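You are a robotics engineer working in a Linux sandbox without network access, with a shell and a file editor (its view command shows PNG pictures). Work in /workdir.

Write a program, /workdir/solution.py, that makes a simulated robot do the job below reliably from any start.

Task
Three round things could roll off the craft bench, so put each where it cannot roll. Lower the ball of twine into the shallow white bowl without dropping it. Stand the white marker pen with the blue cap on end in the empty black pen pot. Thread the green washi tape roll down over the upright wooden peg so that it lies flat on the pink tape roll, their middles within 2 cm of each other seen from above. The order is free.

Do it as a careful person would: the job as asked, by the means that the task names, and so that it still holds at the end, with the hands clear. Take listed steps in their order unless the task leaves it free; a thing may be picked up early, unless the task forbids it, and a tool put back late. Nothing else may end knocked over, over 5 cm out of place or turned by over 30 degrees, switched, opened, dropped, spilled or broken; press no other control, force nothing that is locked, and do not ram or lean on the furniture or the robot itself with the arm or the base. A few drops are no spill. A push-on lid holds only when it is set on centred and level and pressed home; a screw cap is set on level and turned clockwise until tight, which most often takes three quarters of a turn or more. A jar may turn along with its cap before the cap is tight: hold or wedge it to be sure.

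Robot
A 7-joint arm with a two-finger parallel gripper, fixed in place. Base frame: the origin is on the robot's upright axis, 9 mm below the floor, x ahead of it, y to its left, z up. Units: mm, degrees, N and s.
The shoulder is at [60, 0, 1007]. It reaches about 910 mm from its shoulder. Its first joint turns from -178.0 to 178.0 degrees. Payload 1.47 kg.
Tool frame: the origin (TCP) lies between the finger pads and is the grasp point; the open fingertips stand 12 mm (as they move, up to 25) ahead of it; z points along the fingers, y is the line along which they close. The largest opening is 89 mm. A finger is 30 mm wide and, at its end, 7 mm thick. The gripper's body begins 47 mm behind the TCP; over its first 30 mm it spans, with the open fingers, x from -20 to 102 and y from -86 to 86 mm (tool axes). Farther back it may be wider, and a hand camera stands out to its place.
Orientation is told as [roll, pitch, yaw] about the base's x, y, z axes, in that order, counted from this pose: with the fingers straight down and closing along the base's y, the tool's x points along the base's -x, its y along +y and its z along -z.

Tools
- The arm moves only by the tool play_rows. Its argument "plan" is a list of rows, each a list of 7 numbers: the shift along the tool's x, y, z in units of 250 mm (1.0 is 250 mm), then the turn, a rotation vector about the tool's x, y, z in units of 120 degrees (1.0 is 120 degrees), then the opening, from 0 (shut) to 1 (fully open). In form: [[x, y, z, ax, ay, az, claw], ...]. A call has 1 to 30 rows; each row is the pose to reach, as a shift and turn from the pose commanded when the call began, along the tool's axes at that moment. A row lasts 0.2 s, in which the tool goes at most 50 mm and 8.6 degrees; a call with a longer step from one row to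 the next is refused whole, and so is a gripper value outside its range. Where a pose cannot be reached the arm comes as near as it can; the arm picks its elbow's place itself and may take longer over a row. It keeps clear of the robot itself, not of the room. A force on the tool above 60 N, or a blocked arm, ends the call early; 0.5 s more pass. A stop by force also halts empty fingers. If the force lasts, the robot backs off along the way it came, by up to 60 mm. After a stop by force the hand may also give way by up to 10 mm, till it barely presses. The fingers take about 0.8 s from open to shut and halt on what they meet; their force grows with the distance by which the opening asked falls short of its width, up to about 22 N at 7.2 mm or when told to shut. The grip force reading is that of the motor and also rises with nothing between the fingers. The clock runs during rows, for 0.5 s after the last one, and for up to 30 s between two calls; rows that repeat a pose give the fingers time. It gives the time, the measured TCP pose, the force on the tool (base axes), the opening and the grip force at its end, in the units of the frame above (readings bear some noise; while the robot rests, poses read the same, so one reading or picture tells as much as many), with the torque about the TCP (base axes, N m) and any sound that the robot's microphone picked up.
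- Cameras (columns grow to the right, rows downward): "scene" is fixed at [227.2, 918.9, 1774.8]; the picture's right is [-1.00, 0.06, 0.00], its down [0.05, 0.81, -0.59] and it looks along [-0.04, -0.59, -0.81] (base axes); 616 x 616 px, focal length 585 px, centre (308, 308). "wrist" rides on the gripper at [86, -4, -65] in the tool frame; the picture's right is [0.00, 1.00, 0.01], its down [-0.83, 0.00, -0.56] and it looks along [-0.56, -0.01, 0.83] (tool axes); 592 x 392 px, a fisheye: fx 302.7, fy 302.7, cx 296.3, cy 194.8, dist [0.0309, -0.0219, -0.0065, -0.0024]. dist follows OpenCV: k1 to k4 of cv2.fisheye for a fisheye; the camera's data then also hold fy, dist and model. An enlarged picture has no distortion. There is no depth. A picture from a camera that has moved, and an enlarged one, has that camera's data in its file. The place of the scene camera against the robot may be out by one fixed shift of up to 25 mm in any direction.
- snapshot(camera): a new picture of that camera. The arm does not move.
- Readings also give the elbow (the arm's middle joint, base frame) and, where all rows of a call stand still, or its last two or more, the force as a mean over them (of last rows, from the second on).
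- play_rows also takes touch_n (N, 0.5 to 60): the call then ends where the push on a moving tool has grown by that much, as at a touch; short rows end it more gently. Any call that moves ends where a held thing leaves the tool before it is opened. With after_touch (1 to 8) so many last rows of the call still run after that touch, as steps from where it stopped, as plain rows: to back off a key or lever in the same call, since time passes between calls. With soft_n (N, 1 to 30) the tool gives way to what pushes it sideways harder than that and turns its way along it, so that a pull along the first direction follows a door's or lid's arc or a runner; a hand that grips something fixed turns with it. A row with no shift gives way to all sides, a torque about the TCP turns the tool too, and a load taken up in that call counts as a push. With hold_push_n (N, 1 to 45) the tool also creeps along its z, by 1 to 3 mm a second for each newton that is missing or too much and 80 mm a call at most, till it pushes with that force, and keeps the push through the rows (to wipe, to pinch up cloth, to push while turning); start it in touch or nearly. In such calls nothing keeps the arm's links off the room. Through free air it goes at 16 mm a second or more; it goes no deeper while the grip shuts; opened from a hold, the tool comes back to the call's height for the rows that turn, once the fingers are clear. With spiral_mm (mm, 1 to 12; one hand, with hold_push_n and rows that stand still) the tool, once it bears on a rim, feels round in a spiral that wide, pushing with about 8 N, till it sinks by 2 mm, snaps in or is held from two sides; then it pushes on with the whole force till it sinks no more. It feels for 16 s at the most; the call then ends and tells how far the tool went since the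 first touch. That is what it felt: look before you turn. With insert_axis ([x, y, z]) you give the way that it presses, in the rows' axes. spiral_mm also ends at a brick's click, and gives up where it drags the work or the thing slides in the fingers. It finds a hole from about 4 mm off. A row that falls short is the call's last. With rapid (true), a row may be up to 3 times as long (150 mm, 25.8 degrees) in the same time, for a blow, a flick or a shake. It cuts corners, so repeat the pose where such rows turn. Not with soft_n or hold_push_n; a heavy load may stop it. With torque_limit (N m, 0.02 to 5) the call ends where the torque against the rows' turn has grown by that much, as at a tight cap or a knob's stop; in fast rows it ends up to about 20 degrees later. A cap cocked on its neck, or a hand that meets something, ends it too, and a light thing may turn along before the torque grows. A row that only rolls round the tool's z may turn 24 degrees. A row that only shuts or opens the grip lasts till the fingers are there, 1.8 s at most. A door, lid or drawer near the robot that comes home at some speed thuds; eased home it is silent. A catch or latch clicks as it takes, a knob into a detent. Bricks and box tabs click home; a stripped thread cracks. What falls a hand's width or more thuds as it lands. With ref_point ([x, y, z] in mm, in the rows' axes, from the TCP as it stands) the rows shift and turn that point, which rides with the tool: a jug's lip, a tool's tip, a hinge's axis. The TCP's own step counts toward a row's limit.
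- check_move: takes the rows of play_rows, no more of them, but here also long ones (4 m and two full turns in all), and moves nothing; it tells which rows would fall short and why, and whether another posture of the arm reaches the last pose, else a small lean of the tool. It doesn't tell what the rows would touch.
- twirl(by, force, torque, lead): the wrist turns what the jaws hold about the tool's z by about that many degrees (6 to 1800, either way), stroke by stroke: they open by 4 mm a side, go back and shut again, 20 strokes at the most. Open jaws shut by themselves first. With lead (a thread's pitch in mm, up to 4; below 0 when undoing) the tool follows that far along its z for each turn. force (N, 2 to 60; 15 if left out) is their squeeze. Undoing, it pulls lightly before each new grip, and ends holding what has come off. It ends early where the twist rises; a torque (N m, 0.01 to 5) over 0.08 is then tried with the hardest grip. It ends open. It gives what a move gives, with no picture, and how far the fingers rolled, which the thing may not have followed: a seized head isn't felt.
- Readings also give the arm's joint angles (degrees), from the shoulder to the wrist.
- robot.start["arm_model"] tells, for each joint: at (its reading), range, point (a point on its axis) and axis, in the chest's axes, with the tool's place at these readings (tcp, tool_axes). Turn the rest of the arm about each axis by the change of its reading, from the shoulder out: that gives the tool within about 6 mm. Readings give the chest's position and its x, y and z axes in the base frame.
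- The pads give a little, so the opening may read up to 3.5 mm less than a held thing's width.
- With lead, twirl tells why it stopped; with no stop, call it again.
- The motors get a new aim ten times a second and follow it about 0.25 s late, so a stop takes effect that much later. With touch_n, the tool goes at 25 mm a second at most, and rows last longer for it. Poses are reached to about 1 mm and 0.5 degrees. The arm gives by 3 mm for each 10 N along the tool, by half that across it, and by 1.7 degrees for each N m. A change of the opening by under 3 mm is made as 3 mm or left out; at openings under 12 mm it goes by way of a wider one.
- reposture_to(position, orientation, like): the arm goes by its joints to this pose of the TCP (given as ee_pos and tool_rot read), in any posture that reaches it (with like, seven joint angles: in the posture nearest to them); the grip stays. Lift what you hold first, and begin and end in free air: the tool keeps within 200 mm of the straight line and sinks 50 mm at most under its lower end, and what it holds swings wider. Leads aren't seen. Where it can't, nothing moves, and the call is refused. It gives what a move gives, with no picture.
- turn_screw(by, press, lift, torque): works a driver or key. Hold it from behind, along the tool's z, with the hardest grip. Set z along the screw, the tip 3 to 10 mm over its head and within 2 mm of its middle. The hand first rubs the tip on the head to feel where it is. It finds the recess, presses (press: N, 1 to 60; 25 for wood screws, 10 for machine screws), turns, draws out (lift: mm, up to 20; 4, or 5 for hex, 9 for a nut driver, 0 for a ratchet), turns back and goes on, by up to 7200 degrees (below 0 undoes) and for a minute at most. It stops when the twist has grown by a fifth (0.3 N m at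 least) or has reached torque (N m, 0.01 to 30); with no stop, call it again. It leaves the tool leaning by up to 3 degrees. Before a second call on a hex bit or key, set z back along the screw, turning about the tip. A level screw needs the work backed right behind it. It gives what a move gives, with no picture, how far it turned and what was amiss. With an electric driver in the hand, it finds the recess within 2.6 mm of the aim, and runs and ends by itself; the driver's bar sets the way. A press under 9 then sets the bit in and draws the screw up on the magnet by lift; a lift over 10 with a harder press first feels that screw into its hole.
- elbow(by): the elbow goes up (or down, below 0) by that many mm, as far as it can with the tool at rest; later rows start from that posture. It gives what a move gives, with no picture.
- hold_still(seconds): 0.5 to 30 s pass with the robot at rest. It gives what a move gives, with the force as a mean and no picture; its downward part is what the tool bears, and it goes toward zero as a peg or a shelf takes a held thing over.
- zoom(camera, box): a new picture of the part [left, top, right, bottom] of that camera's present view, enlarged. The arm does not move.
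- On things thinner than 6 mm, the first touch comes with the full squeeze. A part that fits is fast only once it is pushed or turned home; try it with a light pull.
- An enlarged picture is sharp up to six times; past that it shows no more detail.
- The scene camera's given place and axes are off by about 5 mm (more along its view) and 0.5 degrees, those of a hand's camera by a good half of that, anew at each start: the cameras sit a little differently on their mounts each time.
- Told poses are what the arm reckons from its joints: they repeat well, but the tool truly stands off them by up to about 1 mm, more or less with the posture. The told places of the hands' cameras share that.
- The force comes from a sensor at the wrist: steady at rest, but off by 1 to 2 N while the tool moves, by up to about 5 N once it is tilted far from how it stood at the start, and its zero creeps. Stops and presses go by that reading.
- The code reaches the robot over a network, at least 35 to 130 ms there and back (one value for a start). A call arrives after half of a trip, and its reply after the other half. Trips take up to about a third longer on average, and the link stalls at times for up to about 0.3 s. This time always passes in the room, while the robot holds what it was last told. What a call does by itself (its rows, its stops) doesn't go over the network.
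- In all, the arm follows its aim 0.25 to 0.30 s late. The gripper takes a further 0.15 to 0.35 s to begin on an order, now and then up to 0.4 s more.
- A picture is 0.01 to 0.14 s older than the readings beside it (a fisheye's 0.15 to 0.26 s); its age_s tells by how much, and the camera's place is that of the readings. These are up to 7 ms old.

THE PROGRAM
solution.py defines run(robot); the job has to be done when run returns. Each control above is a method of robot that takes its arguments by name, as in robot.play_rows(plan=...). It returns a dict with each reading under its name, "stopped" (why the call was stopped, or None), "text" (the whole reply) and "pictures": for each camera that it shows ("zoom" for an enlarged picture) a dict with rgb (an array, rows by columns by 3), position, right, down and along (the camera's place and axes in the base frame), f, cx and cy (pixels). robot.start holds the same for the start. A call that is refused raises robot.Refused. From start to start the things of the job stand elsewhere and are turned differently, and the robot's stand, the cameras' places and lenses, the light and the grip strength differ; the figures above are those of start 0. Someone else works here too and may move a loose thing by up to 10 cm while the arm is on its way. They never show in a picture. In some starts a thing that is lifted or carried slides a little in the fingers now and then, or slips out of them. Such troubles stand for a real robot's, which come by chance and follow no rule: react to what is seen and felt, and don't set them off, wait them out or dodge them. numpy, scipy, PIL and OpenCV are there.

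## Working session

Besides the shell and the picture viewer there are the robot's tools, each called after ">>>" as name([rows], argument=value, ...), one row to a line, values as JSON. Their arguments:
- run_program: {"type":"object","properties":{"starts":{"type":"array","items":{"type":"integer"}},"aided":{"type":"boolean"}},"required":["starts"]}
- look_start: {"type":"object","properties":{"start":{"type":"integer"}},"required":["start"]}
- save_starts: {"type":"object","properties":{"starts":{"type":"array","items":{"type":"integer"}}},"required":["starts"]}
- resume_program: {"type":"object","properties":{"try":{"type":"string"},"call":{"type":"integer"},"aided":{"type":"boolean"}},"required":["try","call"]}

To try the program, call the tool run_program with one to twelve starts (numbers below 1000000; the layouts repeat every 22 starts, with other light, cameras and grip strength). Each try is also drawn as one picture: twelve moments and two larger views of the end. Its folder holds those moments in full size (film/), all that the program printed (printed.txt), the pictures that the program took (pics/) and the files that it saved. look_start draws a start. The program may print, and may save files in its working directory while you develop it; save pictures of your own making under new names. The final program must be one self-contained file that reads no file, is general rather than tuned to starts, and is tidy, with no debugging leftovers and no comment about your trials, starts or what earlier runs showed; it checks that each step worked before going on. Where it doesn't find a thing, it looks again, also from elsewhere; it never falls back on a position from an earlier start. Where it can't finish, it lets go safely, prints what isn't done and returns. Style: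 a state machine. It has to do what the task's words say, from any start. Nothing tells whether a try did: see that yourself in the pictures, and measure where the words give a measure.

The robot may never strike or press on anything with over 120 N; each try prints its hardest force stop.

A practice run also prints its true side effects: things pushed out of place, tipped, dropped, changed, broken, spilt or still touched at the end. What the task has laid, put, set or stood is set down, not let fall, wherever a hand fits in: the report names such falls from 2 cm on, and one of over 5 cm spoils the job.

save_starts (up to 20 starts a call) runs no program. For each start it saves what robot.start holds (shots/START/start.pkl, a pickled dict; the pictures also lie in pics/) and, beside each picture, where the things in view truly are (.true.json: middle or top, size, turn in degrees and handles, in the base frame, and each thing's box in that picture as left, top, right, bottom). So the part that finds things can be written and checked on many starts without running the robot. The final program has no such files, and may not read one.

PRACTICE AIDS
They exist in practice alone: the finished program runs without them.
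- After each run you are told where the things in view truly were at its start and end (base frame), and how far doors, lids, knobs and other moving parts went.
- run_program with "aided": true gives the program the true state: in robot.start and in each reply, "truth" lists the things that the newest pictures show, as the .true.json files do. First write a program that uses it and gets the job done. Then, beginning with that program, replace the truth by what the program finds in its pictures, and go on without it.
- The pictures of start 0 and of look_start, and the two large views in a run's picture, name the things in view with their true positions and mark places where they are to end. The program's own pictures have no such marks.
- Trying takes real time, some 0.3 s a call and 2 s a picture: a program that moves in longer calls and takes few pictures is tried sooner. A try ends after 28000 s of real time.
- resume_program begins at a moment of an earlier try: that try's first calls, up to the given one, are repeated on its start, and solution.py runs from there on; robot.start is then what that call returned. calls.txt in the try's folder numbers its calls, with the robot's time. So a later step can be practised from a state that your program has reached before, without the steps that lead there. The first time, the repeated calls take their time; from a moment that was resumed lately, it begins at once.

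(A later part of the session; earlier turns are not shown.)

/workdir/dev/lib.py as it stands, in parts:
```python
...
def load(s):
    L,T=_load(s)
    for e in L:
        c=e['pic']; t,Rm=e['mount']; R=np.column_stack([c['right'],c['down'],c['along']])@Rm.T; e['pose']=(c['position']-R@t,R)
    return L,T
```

>>> run_program(starts=[0,1,2,3,4,5], aided=true)

```text
start 0: the program ran to its end; ended at 168 s after 121 calls; force stops 0; side effects: none; picture: runs/007_start0/film.png
truly, at the start (base frame, mm): ball of twine middle [441.0, 136.0, 883.0], turned -29.0 degrees; bead dish middle [579.0, 25.0, 865.0], turned -130.0 degrees; marker pen middle [322.0, 389.0, 856.0], turned 76.0 degrees; pen pot middle [142.0, 738.0, 900.0], turned 123.0 degrees; washi tape roll middle [567.0, 248.0, 854.0], turned -116.0 degrees; washi tape roll middle [351.0, 541.0, 866.0], turned 3.0 degrees
truly, at the end (base frame, mm): ball of twine middle [578.0, 26.0, 890.0], turned -46.0 degrees; bead dish middle [578.0, 26.0, 865.0], turned -130.0 degrees; marker pen middle [140.0, 739.0, 925.0], turned 64.0 degrees; pen pot middle [142.0, 738.0, 900.0], turned 123.0 degrees; washi tape roll middle [349.0, 539.0, 882.0], turned -79.0 degrees; washi tape roll middle [351.0, 541.0, 866.0], turned 3.0 degrees; tape peg stand middle [349.0, 539.0, 907.0], turned -51.0 degrees; white card middle [445.0, 677.0, 846.0], turned -47.0 degrees; blue ink pad lid middle [309.0, 950.0, 881.0], turned to -0.0 degrees (shut 0.0, open 178.0); blue ink pad middle [311.0, 946.0, 874.0], turned 34.0 degrees; red ink pad lid middle [310.0, 945.0, 862.0], turned to -0.0 degrees (shut 0.0, open 178.0); red ink pad middle [310.0, 945.0, 853.0], turned 36.0 degrees; damask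 stencil middle [530.0, 586.0, 847.0], turned -66.0 degrees; stencil blank middle [160.0, 980.0, 846.0], turned -46.0 degrees; green and white sign middle [556.0, 786.0, 847.0], turned -48.0 degrees
truly, parts that move: folded card front turns from 0 (shut) to 180 (open) degrees: 31 at the start, 31 to 31 on the way, 31 at the end; blue ink pad lid turns from 0 (shut) to 178 (open) degrees: -0 at the start, -0 to -0 on the way, -0 at the end; red ink pad lid turns from 0 (shut) to 178 (open) degrees: -0 at the start, -0 to -0 on the way, -0 at the end
ball of twine: in its place
green tape roll: in its place
marker pen: in its place

start 1: the program ran to its end; ended at 162 s after 128 calls; force stops 0; side effects: none; picture: runs/007_start1/film.png
truly, at the start (base frame, mm): ball of twine middle [530.0, 197.0, 870.0], turned -28.0 degrees; bead dish middle [679.0, 132.0, 853.0], turned 48.0 degrees; marker pen middle [215.0, 518.0, 844.0], turned 76.0 degrees; pen pot middle [170.0, 697.0, 885.0], turned 54.0 degrees; washi tape roll middle [460.0, 464.0, 843.0], turned 12.0 degrees; washi tape roll middle [388.0, 571.0, 856.0], turned -121.0 degrees
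truly, at the end (base frame, mm): ball of twine middle [675.0, 130.0, 877.0], turned -54.0 degrees; bead dish middle [676.0, 131.0, 853.0], turned 48.0 degrees; marker pen middle [170.0, 700.0, 908.0], turned 51.0 degrees; pen pot middle [170.0, 697.0, 885.0], turned 54.0 degrees; washi tape roll middle [386.0, 570.0, 872.0], turned 22.0 degrees; washi tape roll middle [388.0, 571.0, 856.0], turned -121.0 degrees; tape peg stand middle [384.0, 570.0, 899.0], turned -47.0 degrees; white card middle [479.0, 714.0, 835.0], turned -43.0 degrees; blue ink pad lid middle [288.0, 967.0, 874.0], turned to -0.0 degrees (shut 0.0, open 178.0); blue ink pad middle [291.0, 964.0, 867.0], turned 46.0 degrees; red ink pad lid middle [290.0, 963.0, 854.0], turned to -0.0 degrees (shut 0.0, open 178.0); damask stencil middle [570.0, 630.0, 836.0], turned -62.0 degrees; red ink pad middle [290.0, 963.0, 843.0], turned 48.0 degrees; stencil blank middle [152.0, 1002.0, 835.0], turned -54.0 degrees
truly, parts that move: folded card front turns from 0 (shut) to 180 (open) degrees: 31 at the start, 31 to 31 on the way, 31 at the end; blue ink pad lid turns from 0 (shut) to 178 (open) degrees: -0 at the start, -0 to -0 on the way, -0 at the end; red ink pad lid turns from 0 (shut) to 178 (open) degrees: -0 at the start, -0 to -0 on the way, -0 at the end
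ball of twine: in its place
green tape roll: in its place
marker pen: in its place

start 2: the program ran to its end; ended at 172 s after 130 calls; force stops 0; side effects: none; picture: runs/007_start2/film.png
truly, at the start (base frame, mm): ball of twine middle [517.0, 143.0, 855.0], turned -179.0 degrees; bead dish middle [698.0, 43.0, 838.0], turned -59.0 degrees; marker pen middle [343.0, 315.0, 830.0], turned -12.0 degrees; pen pot middle [111.0, 696.0, 872.0], turned -74.0 degrees; washi tape roll middle [468.0, 411.0, 828.0], turned -74.0 degrees; washi tape roll middle [426.0, 533.0, 840.0], turned 80.0 degrees
truly, at the end (base frame, mm): ball of twine middle [697.0, 42.0, 862.0], turned 177.0 degrees; bead dish middle [697.0, 44.0, 838.0], turned -58.0 degrees; marker pen middle [113.0, 698.0, 896.0], turned 89.0 degrees; pen pot middle [111.0, 696.0, 872.0], turned -74.0 degrees; washi tape roll middle [423.0, 536.0, 856.0], turned -63.0 degrees; washi tape roll middle [426.0, 533.0, 840.0], turned 80.0 degrees
truly, parts that move: folded card front turns from 0 (shut) to 180 (open) degrees: 31 at the start, 31 to 31 on the way, 31 at the end; blue ink pad lid turns from 0 (shut) to 178 (open) degrees: -0 at the start, -0 to -0 on the way, -0 at the end; red ink pad lid turns from 0 (shut) to 178 (open) degrees: -0 at the start, -0 to -0 on the way, -0 at the end
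APPROACH: the ball of twine is no longer where it was
ball of twine: in its place
green tape roll: in its place
marker pen: in its place

start 3: the program ran to its end; ended at 166 s after 126 calls; force stops 0; side effects: none; picture: runs/007_start3/film.png
truly, at the start (base frame, mm): ball of twine middle [485.0, 315.0, 842.0], turned 149.0 degrees; bead dish middle [592.0, 170.0, 826.0], turned 36.0 degrees; marker pen middle [436.0, 399.0, 818.0], turned 27.0 degrees; pen pot middle [29.0, 750.0, 862.0], turned -103.0 degrees; washi tape roll middle [303.0, 432.0, 816.0], turned 25.0 degrees; washi tape roll middle [304.0, 589.0, 829.0], turned -29.0 degrees
truly, at the end (base frame, mm): ball of twine middle [589.0, 169.0, 849.0], turned 132.0 degrees; bead dish middle [591.0, 168.0, 826.0], turned 38.0 degrees; marker pen middle [27.0, 752.0, 887.0], turned 88.0 degrees; pen pot middle [29.0, 750.0, 862.0], turned -103.0 degrees; washi tape roll middle [300.0, 586.0, 844.0], turned 33.0 degrees; washi tape roll middle [305.0, 589.0, 829.0], turned -29.0 degrees; tape peg stand middle [300.0, 586.0, 872.0], turned -55.0 degrees; stencil blank middle [103.0, 990.0, 809.0], turned -41.0 degrees
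truly, parts that move: folded card front turns from 0 (shut) to 180 (open) degrees: 31 at the start, 31 to 31 on the way, 31 at the end; blue ink pad lid turns from 0 (shut) to 178 (open) degrees: -0 at the start, -0 to -0 on the way, -0 at the end; red ink pad lid turns from 0 (shut) to 178 (open) degrees: -0 at the start, -0 to -0 on the way, -0 at the end; tape runner roller turns from 0 (shut) to 360 (open) degrees: -0 at the start, -0 to -0 on the way, -0 at the end
ball of twine: in its place
green tape roll: in its place
marker pen: in its place

start 4: the program ran to its end; ended at 155 s after 115 calls; force stops 0; side effects: none; picture: runs/007_start4/film.png
truly, at the start (base frame, mm): ball of twine middle [517.0, 424.0, 853.0], turned -147.0 degrees; bead dish middle [631.0, 279.0, 837.0], turned 111.0 degrees; marker pen middle [315.0, 398.0, 829.0], turned 37.0 degrees; pen pot middle [145.0, 614.0, 873.0], turned 89.0 degrees; washi tape roll middle [249.0, 471.0, 827.0], turned 74.0 degrees; washi tape roll middle [314.0, 575.0, 839.0], turned -113.0 degrees
truly, at the end (base frame, mm): ball of twine middle [628.0, 280.0, 860.0], turned -165.0 degrees; bead dish middle [628.0, 280.0, 837.0], turned 111.0 degrees; marker pen middle [145.0, 629.0, 894.0], turned 84.0 degrees; pen pot middle [145.0, 615.0, 873.0], turned 90.0 degrees; washi tape roll middle [308.0, 574.0, 855.0], turned 72.0 degrees; washi tape roll middle [314.0, 575.0, 839.0], turned -113.0 degrees; tape peg stand middle [308.0, 575.0, 881.0], turned -46.0 degrees; white card middle [393.0, 731.0, 819.0], turned -39.0 degrees; damask stencil middle [488.0, 654.0, 819.0], turned -58.0 degrees; blue ink pad lid middle [214.0, 893.0, 857.0], turned to -0.0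 degrees (shut 0.0, open 178.0); blue ink pad middle [218.0, 891.0, 849.0], turned 60.0 degrees; red ink pad lid middle [217.0, 889.0, 836.0], turned to -0.0 degrees (shut 0.0, open 178.0); red ink pad middle [217.0, 889.0, 826.0], turned 62.0 degrees
truly, parts that move: folded card front turns from 0 (shut) to 180 (open) degrees: 31 at the start, 31 to 31 on the way, 31 at the end; blue ink pad lid turns from 0 (shut) to 178 (open) degrees: -0 at the start, -0 to -0 on the way, -0 at the end; red ink pad lid turns from 0 (shut) to 178 (open) degrees: -0 at the start, -0 to -0 on the way, -0 at the end
ball of twine: in its place
green tape roll: in its place
marker pen: in its place

start 5: the program ran to its end; ended at 226 s after 151 calls; force stops 0; side effects: none; picture: runs/007_start5/film.png
truly, at the start (base frame, mm): ball of twine middle [476.0, 245.0, 750.0], turned 38.0 degrees; bead dish middle [620.0, 129.0, 736.0], turned -144.0 degrees; marker pen middle [333.0, 367.0, 729.0], turned 2.0 degrees; pen pot middle [8.0, 688.0, 767.0], turned 151.0 degrees; washi tape roll middle [473.0, 367.0, 727.0], turned -51.0 degrees; washi tape roll middle [313.0, 561.0, 738.0], turned -51.0 degrees
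truly, at the end (base frame, mm): ball of twine middle [619.0, 128.0, 757.0], turned 22.0 degrees; bead dish middle [622.0, 126.0, 736.0], turned -145.0 degrees; marker pen middle [4.0, 688.0, 788.0], turned 84.0 degrees; pen pot middle [8.0, 688.0, 767.0], turned 151.0 degrees; washi tape roll middle [312.0, 563.0, 752.0], turned -11.0 degrees; washi tape roll middle [313.0, 562.0, 738.0], turned -51.0 degrees; tape peg stand middle [312.0, 563.0, 778.0], turned -47.0 degrees; blue ink pad lid middle [248.0, 886.0, 754.0], turned to -0.0 degrees (shut 0.0, open 178.0); blue ink pad middle [250.0, 882.0, 747.0], turned 30.0 degrees; red ink pad lid middle [249.0, 881.0, 736.0], turned to -0.0 degrees (shut 0.0, open 178.0); stencil blank middle [57.0, 914.0, 720.0], turned -46.0 degrees; red ink pad middle [249.0, 881.0, 726.0], turned 33.0 degrees; white card middle [400.0, 682.0, 720.0], turned -38.0 degrees
truly, parts that move: folded card front turns from 0 (shut) to 180 (open) degrees: 31 at the start, 31 to 31 on the way, 31 at the end; blue ink pad lid turns from 0 (shut) to 178 (open) degrees: -0 at the start, -0 to -0 on the way, -0 at the end; red ink pad lid turns from 0 (shut) to 178 (open) degrees: -0 at the start, -0 to -0 on the way, -0 at the end; die press cover plate turns from 0 (shut) to 112 (open) degrees: -0 at the start, -0 to -0 on the way, -0 at the end; die press carriage slides from 0 (shut) to 241 (open) mm: 0 at the start, 0 to 0 on the way, 0 at the end
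SET_DOWN: the arm didn't get there (it fell short)
ball of twine: in its place
green tape roll: in its place
marker pen: in its place
```

View /workdir/runs/007_start0/film.png

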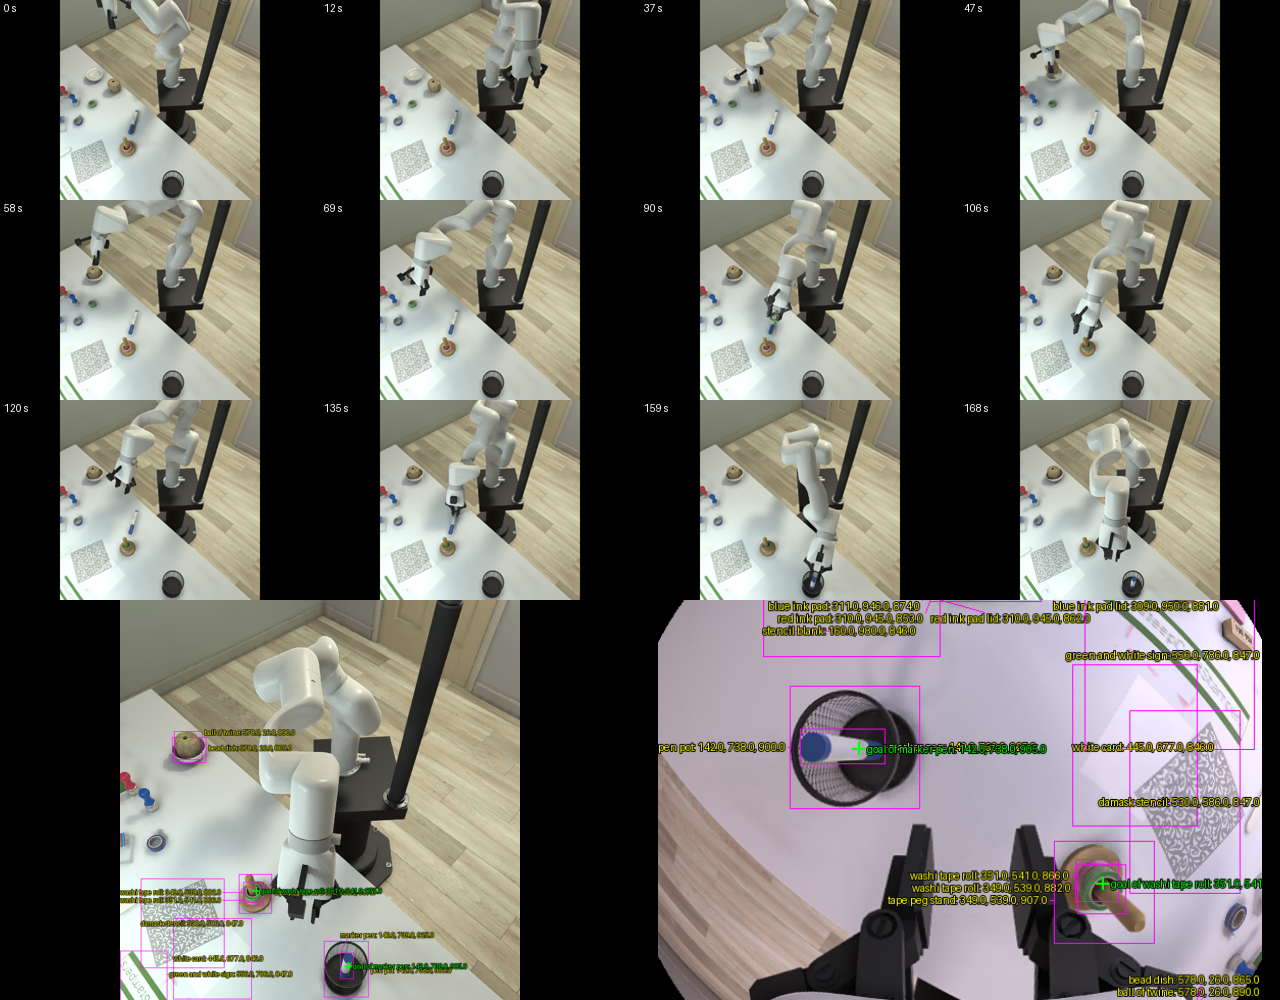

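```bash
cd /workdir && sed -n '/== approach ball/,/== take ball/p' runs/007_start2/log.txt | cut -c1-200; echo -----; sed -n '/== approach marker/,$p' runs/007_start5/log.txt | cut -c1-200 | head -70; tail -qn1 runs/007_*/log.txt
```

```text
== approach ball of twine
21   play 4 t28 [ 439.2  202.4 1026.3] F [-0.5  0.6 -0.3] op 88.8 q [ 55 -29 -24 140 -19  43  14]  
22   play 7 t30 [516.7 142.1 929.2] F [-0.2  0.2  0.2] op 88.8 q [ 54  -1 -36 127  -1  46   0]   ball[567  86 856   1]
23   zoom 
    fit last_look ball of twine c[516.7 142.  855.5] ax[  0   0 100] r39.0 l74.6 s0.10 d [ 0.8 -0.  -0. ] tool [-10.2   0.5  72.9]
== recover ball of twine
24   play 5 t32 [ 516.1  141.9 1050. ] F [0.  0.4 0. ] op 88.8 q [ 52  -8 -33 112  -5  66   3]  
25   play 4 t33 [ 516.   141.9 1049.5] F [ 0.1  0.3 -0.1] op 88.8 q [ 52  -8 -33 112  -5  66   3]  
== choose ball of twine
== find ball of twine
26   play 6 t35 [ 639.1  122.6 1026.1] F [0.1 0.6 0. ] op 88.8 q [ 52   7 -42 109   6  41  -4]  
27   zoom 
28   play 7 t37 [ 649.7  -43.7 1026.3] F [0.3 0.8 0. ] op 88.8 q [ 41   7 -47 109   8  41  -5]  
29   zoom 
    locate white bowl white bowl c[698.1  42.9 837.4] ax[  0   0 100] r52.6 l37.1 s0.99
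30   play 7 t39 [ 487.7   49.9 1026.6] F [ 0.2  0.5 -0.1] op 88.8 q [ 42 -30 -31 139 -24  45  18]  
31   zoom 
32   play 7 t41 [ 437.8  202.6 1024.7] F [ 0.   0.4 -0.2] op 88.8 q [ 56 -29 -24 140 -19  44  14]  
33   zoom 
    locate ball of twine ball of twine c[567.2  84.6 855.8] ax[  0   0 100] r38.8 l74.3 s1.00
== approach ball of twine
36   play 4 t43 [ 438.   202.4 1024.8] F [-0.2  0.3 -0.1] op 88.8 q [ 55 -29 -24 140 -19  44  14]  
37   play 9 t46 [567.8  84.8 929.4] F [-0.1  0.2  0.2] op 88.8 q [ 49   6 -40 119   6  47  -5]  
38   zoom 
    fit last_look ball of twine c[566.6  85.2 856.1] ax[  0   0 100] r38.8 l74.3 s0.99 d [-0.6  0.7  0.3] tool [-11.5  -0.2  72.4]
39   play 2 t47 [567.   85.  930.6] F [-0.1  0.2 -0.1] op 88.8 q [ 49   6 -40 119   5  47  -3]  
== take ball of twine
-----
== approach marker pen
89   play 4 t126 [346.8 265.2 936. ] F [ 0.1 -0.2  0.2] op 42.5 q [-79  43 125 149 -50  49  37]  
90   play 14 t130 [379.3 367.7 796.2] F [-0.5 -0.3  0.1] op 42.5 q [ -3  45  54 104 -19  65  57]  
91   zoom 
    fit last_look marker pen c[332.6 367.6 729. ] ax[100   5   0] r8.5 l127.9 s0.80 d [2.  0.8 0. ] tool [-14.6  -0.8  80.6]
92   play 2 t131 [380.6 370.2 796.7] F [-0.4 -0.2  0. ] op 42.9 q [ -2  45  53 103 -20  66  56]  
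== take marker pen
93   play 8 t134 [380.5 370.4 757.9] F [-0.1 -0.1  0.2] op 42.5 q [  0  48  50 104 -22  62  56]  
94   zoom 
    fit last_look marker pen c[333.8 365.9 728.9] ax[100   7   0] r8.5 l127.9 s0.77 d [ 1.2 -1.7 -0. ] tool [-31.    2.2  45.4]
95   play 5 t135 [380.3 370.3 752.2] F [-0.2  0.1  0. ] op 42.5 q [  0  49  49 104 -23  61  56]  
96   play 4 t137 [380.3 370.3 752.3] F [-0.7 -0.1  0. ] op 19.1 q [  0  49  49 104 -23  61  56]  
97   play 4 t139 [380.4 370.2 782.2] F [-0.1 -0.2 -0.2] op 19.1 q [ -2  47  53 104 -21  64  56]   pen[333 367 758   0]tool[-33.7   0.8  41.3]
98   zoom 
    fit measure_load marker pen c[331.4 366.9 759.3] ax[100   9  -2] r8.5 l127.9 s0.73 d [-2.5  1.1  0.3] tool [-35.7   0.9  40.8]
== carry marker pen
100   play 24 t145 [114.1 540.1 945.8] F [-0.2  0.1  0.4] op 19.1 q [-31  -2 108 132 -89   0  93]   pen[116 546 893  70]tool[-34.    0.3  40.9]
101   play 6 t147 [ 11.7 557.2 945.1] F [0.3 0.1 0.2] op 19.1 q [ -78   -2  173  132 -175   22  175]   pen[ 12 582 898  91]tool[-33.8   0.8  41.1]
102   zoom 
    fit measure_load marker pen c[ 12.4 583.7 893.6] ax[ -6  -1 100] r8.5 l127.9 s0.64 d [ 0.1  2.4 -2.8] tool [-37.4   1.   44.1]
103   zoom 
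    fit carry pen pot c[  8.2 686.3 766.3] ax[  0   0 100] r38.8 l91.8 s0.97 d [ 0.2 -0.4 -0.1] tool [-115.1    0.6  187.9]
== set_down marker pen
104   play 8 t148 [ 11.5 565.8 945.3] F [0.3 0.  0.4] op 19.1 q [ -77   -3  172  130 -175   21  175]   pen[ 11 590 898  91]tool[-34.2  -0.   40.7]
== recover marker pen
105   play 24 t154 [380.1 371.  898.4] F [-0.1  0.1  0.1] op 19.1 q [-99 -30 132  97  33  85  20]   pen[332 368 875   0]tool[-34.7   0.4  40.9]
106   play 6 t155 [381.  370.3 782.2] F [-0.2 -0.3  0. ] op 19.1 q [-101  -40  137  102   41   74   13]   pen[333 368 759   0]tool[-34.6   0.1  40.6]
107   play 16 t160 [380.9 370.6 751.8] F [-0.4 -0.1  0.7] op 19.1 q [-103  -43  139  102   43   71   12] stopped in row 16: the force on the tool changed by as much as was asked; the commanded pose no
108   play 4 t162 [380.9 370.5 751.8] F [-0.5  0.   0. ] op 33.2 q [-103  -43  139  102   43   71   12]  
109   play 5 t163 [381.1 370.5 812.2] F [-0.5 -0.1  0. ] op 33.2 q [-100  -38  135  101   40   76   15]  
110   play 5 t165 [381.  370.4 952.7] F [-0.4  0.   0. ] op 33.2 q [-97 -27 129  92  31  92  23]  
111   play 4 t167 [381.  370.5 952.4] F [-0.3  0.1  0. ] op 88.9 q [-97 -27 129  92  31  92  23]  
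== choose marker pen
== find marker pen
112   play 16 t171 [ 90.8 623.3 936. ] F [0.1 0.  0. ] op 88.9 q [-66 -21 150 103  16  39 -10]  
113   zoom 
114   play 7 t173 [-70.2 609.6 936.2] F [-0.1  0.2  0.3] op 88.9 q [-50 -21 148 104  17  39 -10]  
115   zoom 
    locate pen pot pen pot c[  8.2 686.7 766.6] ax[  0   0 100] r38.7 l91.9 s0.99
116   play 14 t177 [221.5 356.2 936.4] F [ 0.  -0.2  0.1] op 88.9 q [-75  31 141 151 -32  39  24]  
117   zoom 
118   play 6 t179 [346.6 265.6 935.8] F [ 0.1  0.  -0.1] op 88.9 q [-91  34 135 150 -38  42  28]  
119   zoom 
    locate marker pen marker pen c[331.4 367.  730.1] ax[100   5   0] r8.5 l127.4 s0.85
== approach marker pen
122   play 4 t182 [346.5 265.8 935.8] F [ 0.2 -0.1  0. ] op 43.1 q [-91  34 135 150 -38  42  28]  
123   play 14 t185 [379.2 369.4 796.6] F [-0.3  0.   0. ] op 43.1 q [-98 -41 132 101  43  77  12]  
124   zoom 
    fit last_look marker pen c[335.3 368.1 730.1] ax[100   6   0] r8.5 l127.4 s0.81 d [ 3.9  1.1 -0. ] tool [-13.3  -0.8  78.9]
125   play 2 t186 [382.5 371.4 796.6] F [-0.4 -0.3  0.2] op 43.1 q [-98 -42 132 100  43  78  12]  
== take marker pen
126   play 8 t189 [382.9 371.9 757.8] F [-0.6  0.   0.1] op 43.1 q [-100  -45  135  100   45   74   10]  
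127   zoom 
    fit last_look marker pen c[336.7 366.3 730.1] ax[100  10   0] r8.5 l127.4 s0.80 d [ 1.4 -1.8 -0. ] tool [-31.2   2.7  44.3]
128   play 5 t191 [382.9 372.  751.9] F [-0.5  0.   0.1] op 43.1 q [-100  -46  135  100   46   74   10]  
129   play 4 t192 [382.8 372.  751.9] F [-0.6  0.   0.2] op 19.1 q [-100  -46  135  100   46   74   10]  
130   play 5 t194 [382.7 371.6 782. ] F [-0.1  0.   0. ] op 19.1 q [-99 -43 133 100  44  76  11]   pen[333 368 758   0]tool[-35.8   0.4  42.2]
131   zoom 
    fit measure_load marker pen c[334.7 366.9 760.5] ax[99 11 -1] r8.5 l127.4 s0.65 d [-1.8  0.9  0.3] tool [-35.3   1.7  39.3]
== carry marker pen
132   check would fall short: row 8 (row 8: joint 3, 5, 7 at its end (1 is at the shoulder); short by 105.0 mm and 2.0 degrees; another posture of the arm reaches the last pose)
134   play 24 t200 [ 53.5 555.5 945.1] F [ 0.  -0.1  0.1] op 19.1 q [ -35   -3  126  130 -101   16  118]   pen[ 58 567 891  77]tool[-36.    0.1  42.2]
135   play 4 t202 [-20.5 562.6 943.6] F [0.3 0.1 0.1] op 19.1 q [ -30   -6  131  131 -135   27  152]   pen[-15 587 894  91]tool[-36.    0.8  42.3]
136   zoom 
    fit measure_load marker pen c[-14.2 585.8 893.9] ax[ -5   1 100] r8.5 l127.4 s0.61 d [ 0.2  1.2 -2.2] tool [-36.9   1.6  41.3]
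137   zoom 
    fit carry pen pot c[  7.5 686.5 766.6] ax[  0   0 100] r38.7 l91.9 s0.97 d [-0.7 -0.2 -0. ] tool [-114.3    4.3  185.5]
== set_down marker pen
138   play 8 t205 [ -1.3 664.1 940.9] F [0.4 0.  0.3] op 19.1 q [ -56  -23  151  108 -140   16  158]   pen[  4 688 892  91]tool[-35.5   0.9  41.6]
139   zoom 
level 844.9318194248074 bearings [ 0.9 24.9 48.9 72.9 96.9] real 156.67464923858643
level 832.9261491925184 bearings [  5.3  29.3  53.3  77.3 101.3] real 144.479994058609
level 819.1526217759782 bearings [-10.5  13.5  37.5  61.5  85.5] real 148.77699971199036
level 806.9303302707723 bearings [ 0.1 24.1 48.1 72.1 96.1] real 153.92881751060486
level 818.6876288014658 bearings [  4.8  28.8  52.8  76.8 100.8] real 144.71332836151123
level 722.0886137492852 bearings [-4.7 19.3 43.3 67.3 91.3] real 191.37338304519653
```

```bash
cd /workdir && grep -E "^==|play|repo" runs/007_start5/log.txt | sed -E 's/F \[[^]]*\]//; s/stopped in.*//; s/  +/ /g' | cut -c1-100 | head -78; python3 - <<'E'
import pickle,json,glob,numpy as np
s=pickle.load(open('shots/0/start.pkl','rb'))
m=s['arm_model']
for k,v in m.items(): print(k,v)
E
```

```text
== survey 
1 repo 0 t4 [ 389.5 315.4 1103.1] op 88.9 q [ 41 -18 1 119 0 61 0] 
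3 play 7 t6 [ 489.9 153.5 1103.2] op 88.9 q [ 29 -18 -8 119 -3 61 3] 
5 play 7 t8 [ 514.8 -34.9 1103.4] op 88.9 q [ 18 -20 -19 119 -9 61 7] 
7 play 18 t12 [ 233.2 422.7 1104.7] op 88.9 q [ 53 -19 12 118 5 61 -3] 
9 play 7 t15 [ 46.5 455.5 1103.5] op 88.9 q [ 63 -20 23 118 10 62 -8] 
== choose 
== find ball of twine
11 play 22 t26 [526.9 193.7 934.8] op 88.9 q [ 26 -2 -4 131 0 32 0] 
13 play 7 t28 [563.2 37.6 936.5] op 88.9 q [ 17 -2 -12 131 -1 32 1] 
15 play 7 t30 [449. 144. 935.] op 88.9 q [ 29 -20 -8 149 -5 32 4] 
17 play 6 t32 [368.3 275.8 935.2] op 88.9 q [ 41 -20 0 148 0 32 1] 
== approach ball of twine
21 play 4 t34 [368.7 275.5 935.3] op 88.9 q [ 41 -20 0 148 0 32 1] 
22 play 7 t36 [473.7 244.4 829. ] op 88.9 q [ 34 9 -4 132 2 29 -1] 
24 play 2 t38 [475.7 245.9 829.2] op 88.9 q [ 35 9 -4 132 1 29 0] 
== take ball of twine
25 play 12 t41 [475.6 245.8 770.6] op 88.9 q [ 36 18 -5 133 4 20 -3] 
27 play 5 t43 [475.4 246.2 764.3] op 88.9 q [ 36 19 -5 133 4 19 -3] 
28 play 4 t45 [475.3 245.9 764.5] op 62.5 q [ 36 19 -5 133 4 19 -3] 
29 play 4 t46 [475.6 245.4 794.1] op 62.5 q [ 37 14 -6 133 3 24 -2] ball[475 245 780 0]tool[-2.7 0. 
== carry ball of twine
32 play 10 t49 [533.9 109.6 863.6] op 62.5 q [ 27 6 -14 130 2 35 -2] ball[534 110 849 0]tool[-1.9 -0
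== set_down ball of twine
35 play 9 t52 [616.2 129.2 809.1] op 62.5 q [ 23 26 -11 112 8 33 -6] ball[616 129 795 0]tool[-2.2 0.
37 play 7 t54 [615.9 130. 775.1] op 62.5 q [ 24 30 -11 112 11 29 -7] ball[616 130 761 0]tool[-1.9 0.
38 play 16 t56 [616.2 130.8 772.4] op 62.5 q [ 24 31 -11 112 11 29 -7] 
39 play 4 t58 [616.1 129.6 772.1] op 76.3 q [ 24 31 -11 112 11 29 -8] ball[619 128 757 4]tool[ 0.3 2
40 play 5 t60 [616.3 130.1 823.6] op 76.3 q [ 25 25 -12 112 9 35 -6] 
== check ball of twine
41 play 8 t63 [529.6 192.7 966.2] op 76.3 q [ 31 -4 -9 128 -1 37 1] 
43 play 6 t65 [567.8 39. 965.5] op 76.3 q [ 22 -4 -17 127 -2 37 1] 
== choose ball of twine
== find green tape roll
45 play 15 t68 [352.1 464.3 934.5] op 76.3 q [ 46 5 11 122 -2 33 2] 
47 play 7 t71 [205.7 528.8 936.3] op 76.3 q [ 54 5 20 122 -3 34 3] 
49 play 8 t73 [362.9 379. 935.1] op 76.3 q [ 41 -6 10 135 1 32 -1] 
51 play 6 t75 [468.8 260.4 935. ] op 76.3 q [ 31 -6 1 135 0 32 0] 
== approach green tape roll
55 play 4 t78 [468.5 260.6 935. ] op 62.5 q [ 31 -6 1 135 0 32 0] 
56 play 10 t80 [465.3 363.5 795.9] op 62.5 q [ 21 22 20 127 -133 21 139] 
58 play 2 t82 [466.8 364.4 795.4] op 62.5 q [ 21 22 20 127 -133 21 139] 
== take green tape roll
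59 play 8 t84 [466.6 364.4 756.2] op 62.5 q [ 20 29 21 125 -139 26 143] 
61 play 4 t86 [466.4 364.2 749.9] op 62.5 q [ 20 30 22 125 -139 26 144] 
62 play 4 t88 [466.4 364.2 750.2] op 41.6 q [ 20 30 22 125 -139 26 144] 
63 play 4 t89 [465.9 364.1 779.8] op 41.6 q [ 19 25 22 126 -136 23 141] roll[473 367 756 0]tool[-11.
== carry green tape roll
66 play 16 t93 [266.1 460.3 882.6] op 41.6 q [ 16 7 44 130 -156 1 149] roll[269 467 859 0]tool[-11.9
== set_down green tape roll
69 play 8 t96 [308.2 555.4 878. ] op 41.6 q [ 42 23 16 112 -125 0 115] roll[312 562 855 0]tool[-11.2
71 play 19 t101 [308.3 555.5 782.7] op 41.6 q [ 32 37 31 111 -146 12 128] roll[312 562 759 0]tool[-1
72 play 16 t103 [308.6 555.7 775.5] op 41.6 q [ 31 39 31 110 -147 13 128] 
73 play 4 t105 [308.6 555.7 775.5] op 55.7 q [ 31 39 31 110 -147 13 128] 
74 play 9 t108 [308.7 555.9 887.7] op 55.7 q [ 44 22 14 112 -121 -2 111] 
== check green tape roll
75 play 8 t111 [206.5 531.9 966.8] op 55.7 q [ 12 8 64 119 -11 39 8] 
77 play 7 t113 [354.4 467. 965.4] op 55.7 q [ 3 6 55 118 -8 39 6] 
== choose green tape roll
== find marker pen
79 play 11 t116 [ 92.1 618.7 934.7] op 55.7 q [ 40 28 54 103 -33 44 22] 
81 play 7 t118 [-70.1 605.7 935.3] op 55.7 q [ 52 30 58 103 -37 44 24] 
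83 play 14 t122 [224. 355.4 937. ] op 55.7 q [-62 38 129 149 -44 46 33] 
85 play 6 t124 [346.8 265.1 935.9] op 55.7 q [-79 43 125 149 -50 49 37] 
== approach marker pen
89 play 4 t126 [346.8 265.2 936. ] op 42.5 q [-79 43 125 149 -50 49 37] 
90 play 14 t130 [379.3 367.7 796.2] op 42.5 q [ -3 45 54 104 -19 65 57] 
92 play 2 t131 [380.6 370.2 796.7] op 42.9 q [ -2 45 53 103 -20 66 56] 
== take marker pen
93 play 8 t134 [380.5 370.4 757.9] op 42.5 q [ 0 48 50 104 -22 62 56] 
95 play 5 t135 [380.3 370.3 752.2] op 42.5 q [ 0 49 49 104 -23 61 56] 
96 play 4 t137 [380.3 370.3 752.3] op 19.1 q [ 0 49 49 104 -23 61 56] 
97 play 4 t139 [380.4 370.2 782.2] op 19.1 q [ -2 47 53 104 -21 64 56] pen[333 367 758 0]tool[-33.7 
== carry marker pen
100 play 24 t145 [114.1 540.1 945.8] op 19.1 q [-31 -2 108 132 -89 0 93] pen[116 546 893 70]tool[-34
101 play 6 t147 [ 11.7 557.2 945.1] op 19.1 q [ -78 -2 173 132 -175 22 175] pen[ 12 582 898 91]tool[
== set_down marker pen
104 play 8 t148 [ 11.5 565.8 945.3] op 19.1 q [ -77 -3 172 130 -175 21 175] pen[ 11 590 898 91]tool[
at [-96.71, -46.86, 42.89, 87.1, 37.12, 124.59, 138.98]
range [[-175.0, 175.0], [-116.0, 118.0], [-175.0, 175.0], [-3.0, 181.0], [-175.0, 175.0], [-95.0, 178.0], [-175.0, 175.0]]
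point [[60.0, 0.0, 0.0], [60.0, 0.0, 0.0], [85.0, 212.3, 200.4], [117.4, 182.0, 228.4], [334.2, 55.5, 474.0], [334.2, 55.5, 474.0], [391.6, 5.6, 377.1]]
axis [[0.0, 0.0, 1.0], [0.9932, -0.1168, 0.0], [0.0853, 0.7247, 0.6838], [0.7821, 0.3766, -0.4966], [0.6209, -0.5397, 0.5686], [0.6561, 0.7547, -0.0001], [0.0008, -0.0008, -1.0]]
slides [False, False, False, False, False, False, False]
tcp [391.8, 5.5, 227.3]
tool_axes [[-1.0, -0.0003, -0.0008], [-0.0003, 1.0, -0.0008], [0.0008, -0.0008, -1.0]]
```

```bash
cd /workdir && python3 - <<'E'
import pickle,json,glob,numpy as np
for s in range(40):
    f=glob.glob(f'shots/{s}/pics/*scene*.true.json')
    if not f: continue
    t=json.load(open(f[0]))
    t=t['things'] if isinstance(t,dict) else t
    d={}
    for e in t: d.setdefault(e['name'],e)
    if 'marker pen' not in d: print(s,'no pen'); continue
    p=d['marker pen']; c=p.get('centre') or p.get('middle')
    b=np.degrees(np.arctan2(c[1],c[0]-60)); 
    tr=[v for k,v in p.items() if 'turn' in k or 'yaw' in k][0]
    q=d.get('pen pot'); qc=(q.get('centre') or q.get('middle')) if q else [0,0,0]
    print(s,'z',round(c[2]),'r',round(np.hypot(c[0]-60,c[1])),'bear',round(b),'turn',tr,'rel',round((tr-b+180)%360-180),'pot r',round(np.hypot(qc[0]-60,qc[1])))
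E
```

```text
0 z 856 r 469 bear 56 turn 76.0 rel 20 pot r 743
1 z 844 r 541 bear 73 turn 76.0 rel 3 pot r 706
2 z 830 r 423 bear 48 turn -12.0 rel -60 pot r 698
3 z 818 r 548 bear 47 turn 27.0 rel -20 pot r 751
4 z 829 r 473 bear 57 turn 37.0 rel -20 pot r 620
5 z 729 r 457 bear 53 turn 2.0 rel -51 pot r 690
6 z 841 r 582 bear 72 turn -17.0 rel -89 pot r 743
7 z 748 r 459 bear 47 turn -152.0 rel 161 pot r 612
8 z 854 r 401 bear 48 turn -44.0 rel -92 pot r 448
9 z 756 r 542 bear 34 turn 48.0 rel 14 pot r 811
10 z 738 r 509 bear 73 turn 172.0 rel 99 pot r 711
11 z 799 r 423 bear 34 turn -45.0 rel -79 pot r 735
12 z 745 r 470 bear 61 turn -19.0 rel -80 pot r 730
13 z 736 r 535 bear 47 turn -4.0 rel -51 pot r 625
14 z 766 r 444 bear 53 turn -38.0 rel -91 pot r 538
15 z 835 r 461 bear 38 turn -87.0 rel -125 pot r 648
16 z 725 r 499 bear 45 turn -172.0 rel 143 pot r 585
17 z 845 r 540 bear 74 turn -168.0 rel 118 pot r 731
18 z 763 r 542 bear 65 turn 81.0 rel 16 pot r 818
19 z 836 r 674 bear 42 turn -43.0 rel -85 pot r 733
20 z 725 r 546 bear 43 turn -102.0 rel -145 pot r 690
21 z 747 r 472 bear 72 turn -144.0 rel 144 pot r 542
22 z 856 r 469 bear 56 turn 76.0 rel 20 pot r 743
23 z 844 r 541 bear 73 turn 76.0 rel 3 pot r 706
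24 z 830 r 423 bear 48 turn -12.0 rel -60 pot r 698
25 z 818 r 548 bear 47 turn 27.0 rel -20 pot r 751
26 z 829 r 473 bear 57 turn 37.0 rel -20 pot r 620
27 z 729 r 457 bear 53 turn 2.0 rel -51 pot r 690
28 z 841 r 582 bear 72 turn -17.0 rel -89 pot r 743
29 z 748 r 459 bear 47 turn -152.0 rel 161 pot r 612
30 z 854 r 401 bear 48 turn -44.0 rel -92 pot r 448
31 z 756 r 542 bear 34 turn 48.0 rel 14 pot r 811
32 z 738 r 509 bear 73 turn 172.0 rel 99 pot r 711
33 z 799 r 423 bear 34 turn -45.0 rel -79 pot r 735
34 z 745 r 470 bear 61 turn -19.0 rel -80 pot r 730
35 z 736 r 535 bear 47 turn -4.0 rel -51 pot r 625
36 z 766 r 444 bear 53 turn -38.0 rel -91 pot r 538
37 z 835 r 461 bear 38 turn -87.0 rel -125 pot r 648
38 z 725 r 499 bear 45 turn -172.0 rel 143 pot r 585
39 z 845 r 540 bear 74 turn -168.0 rel 118 pot r 731
```

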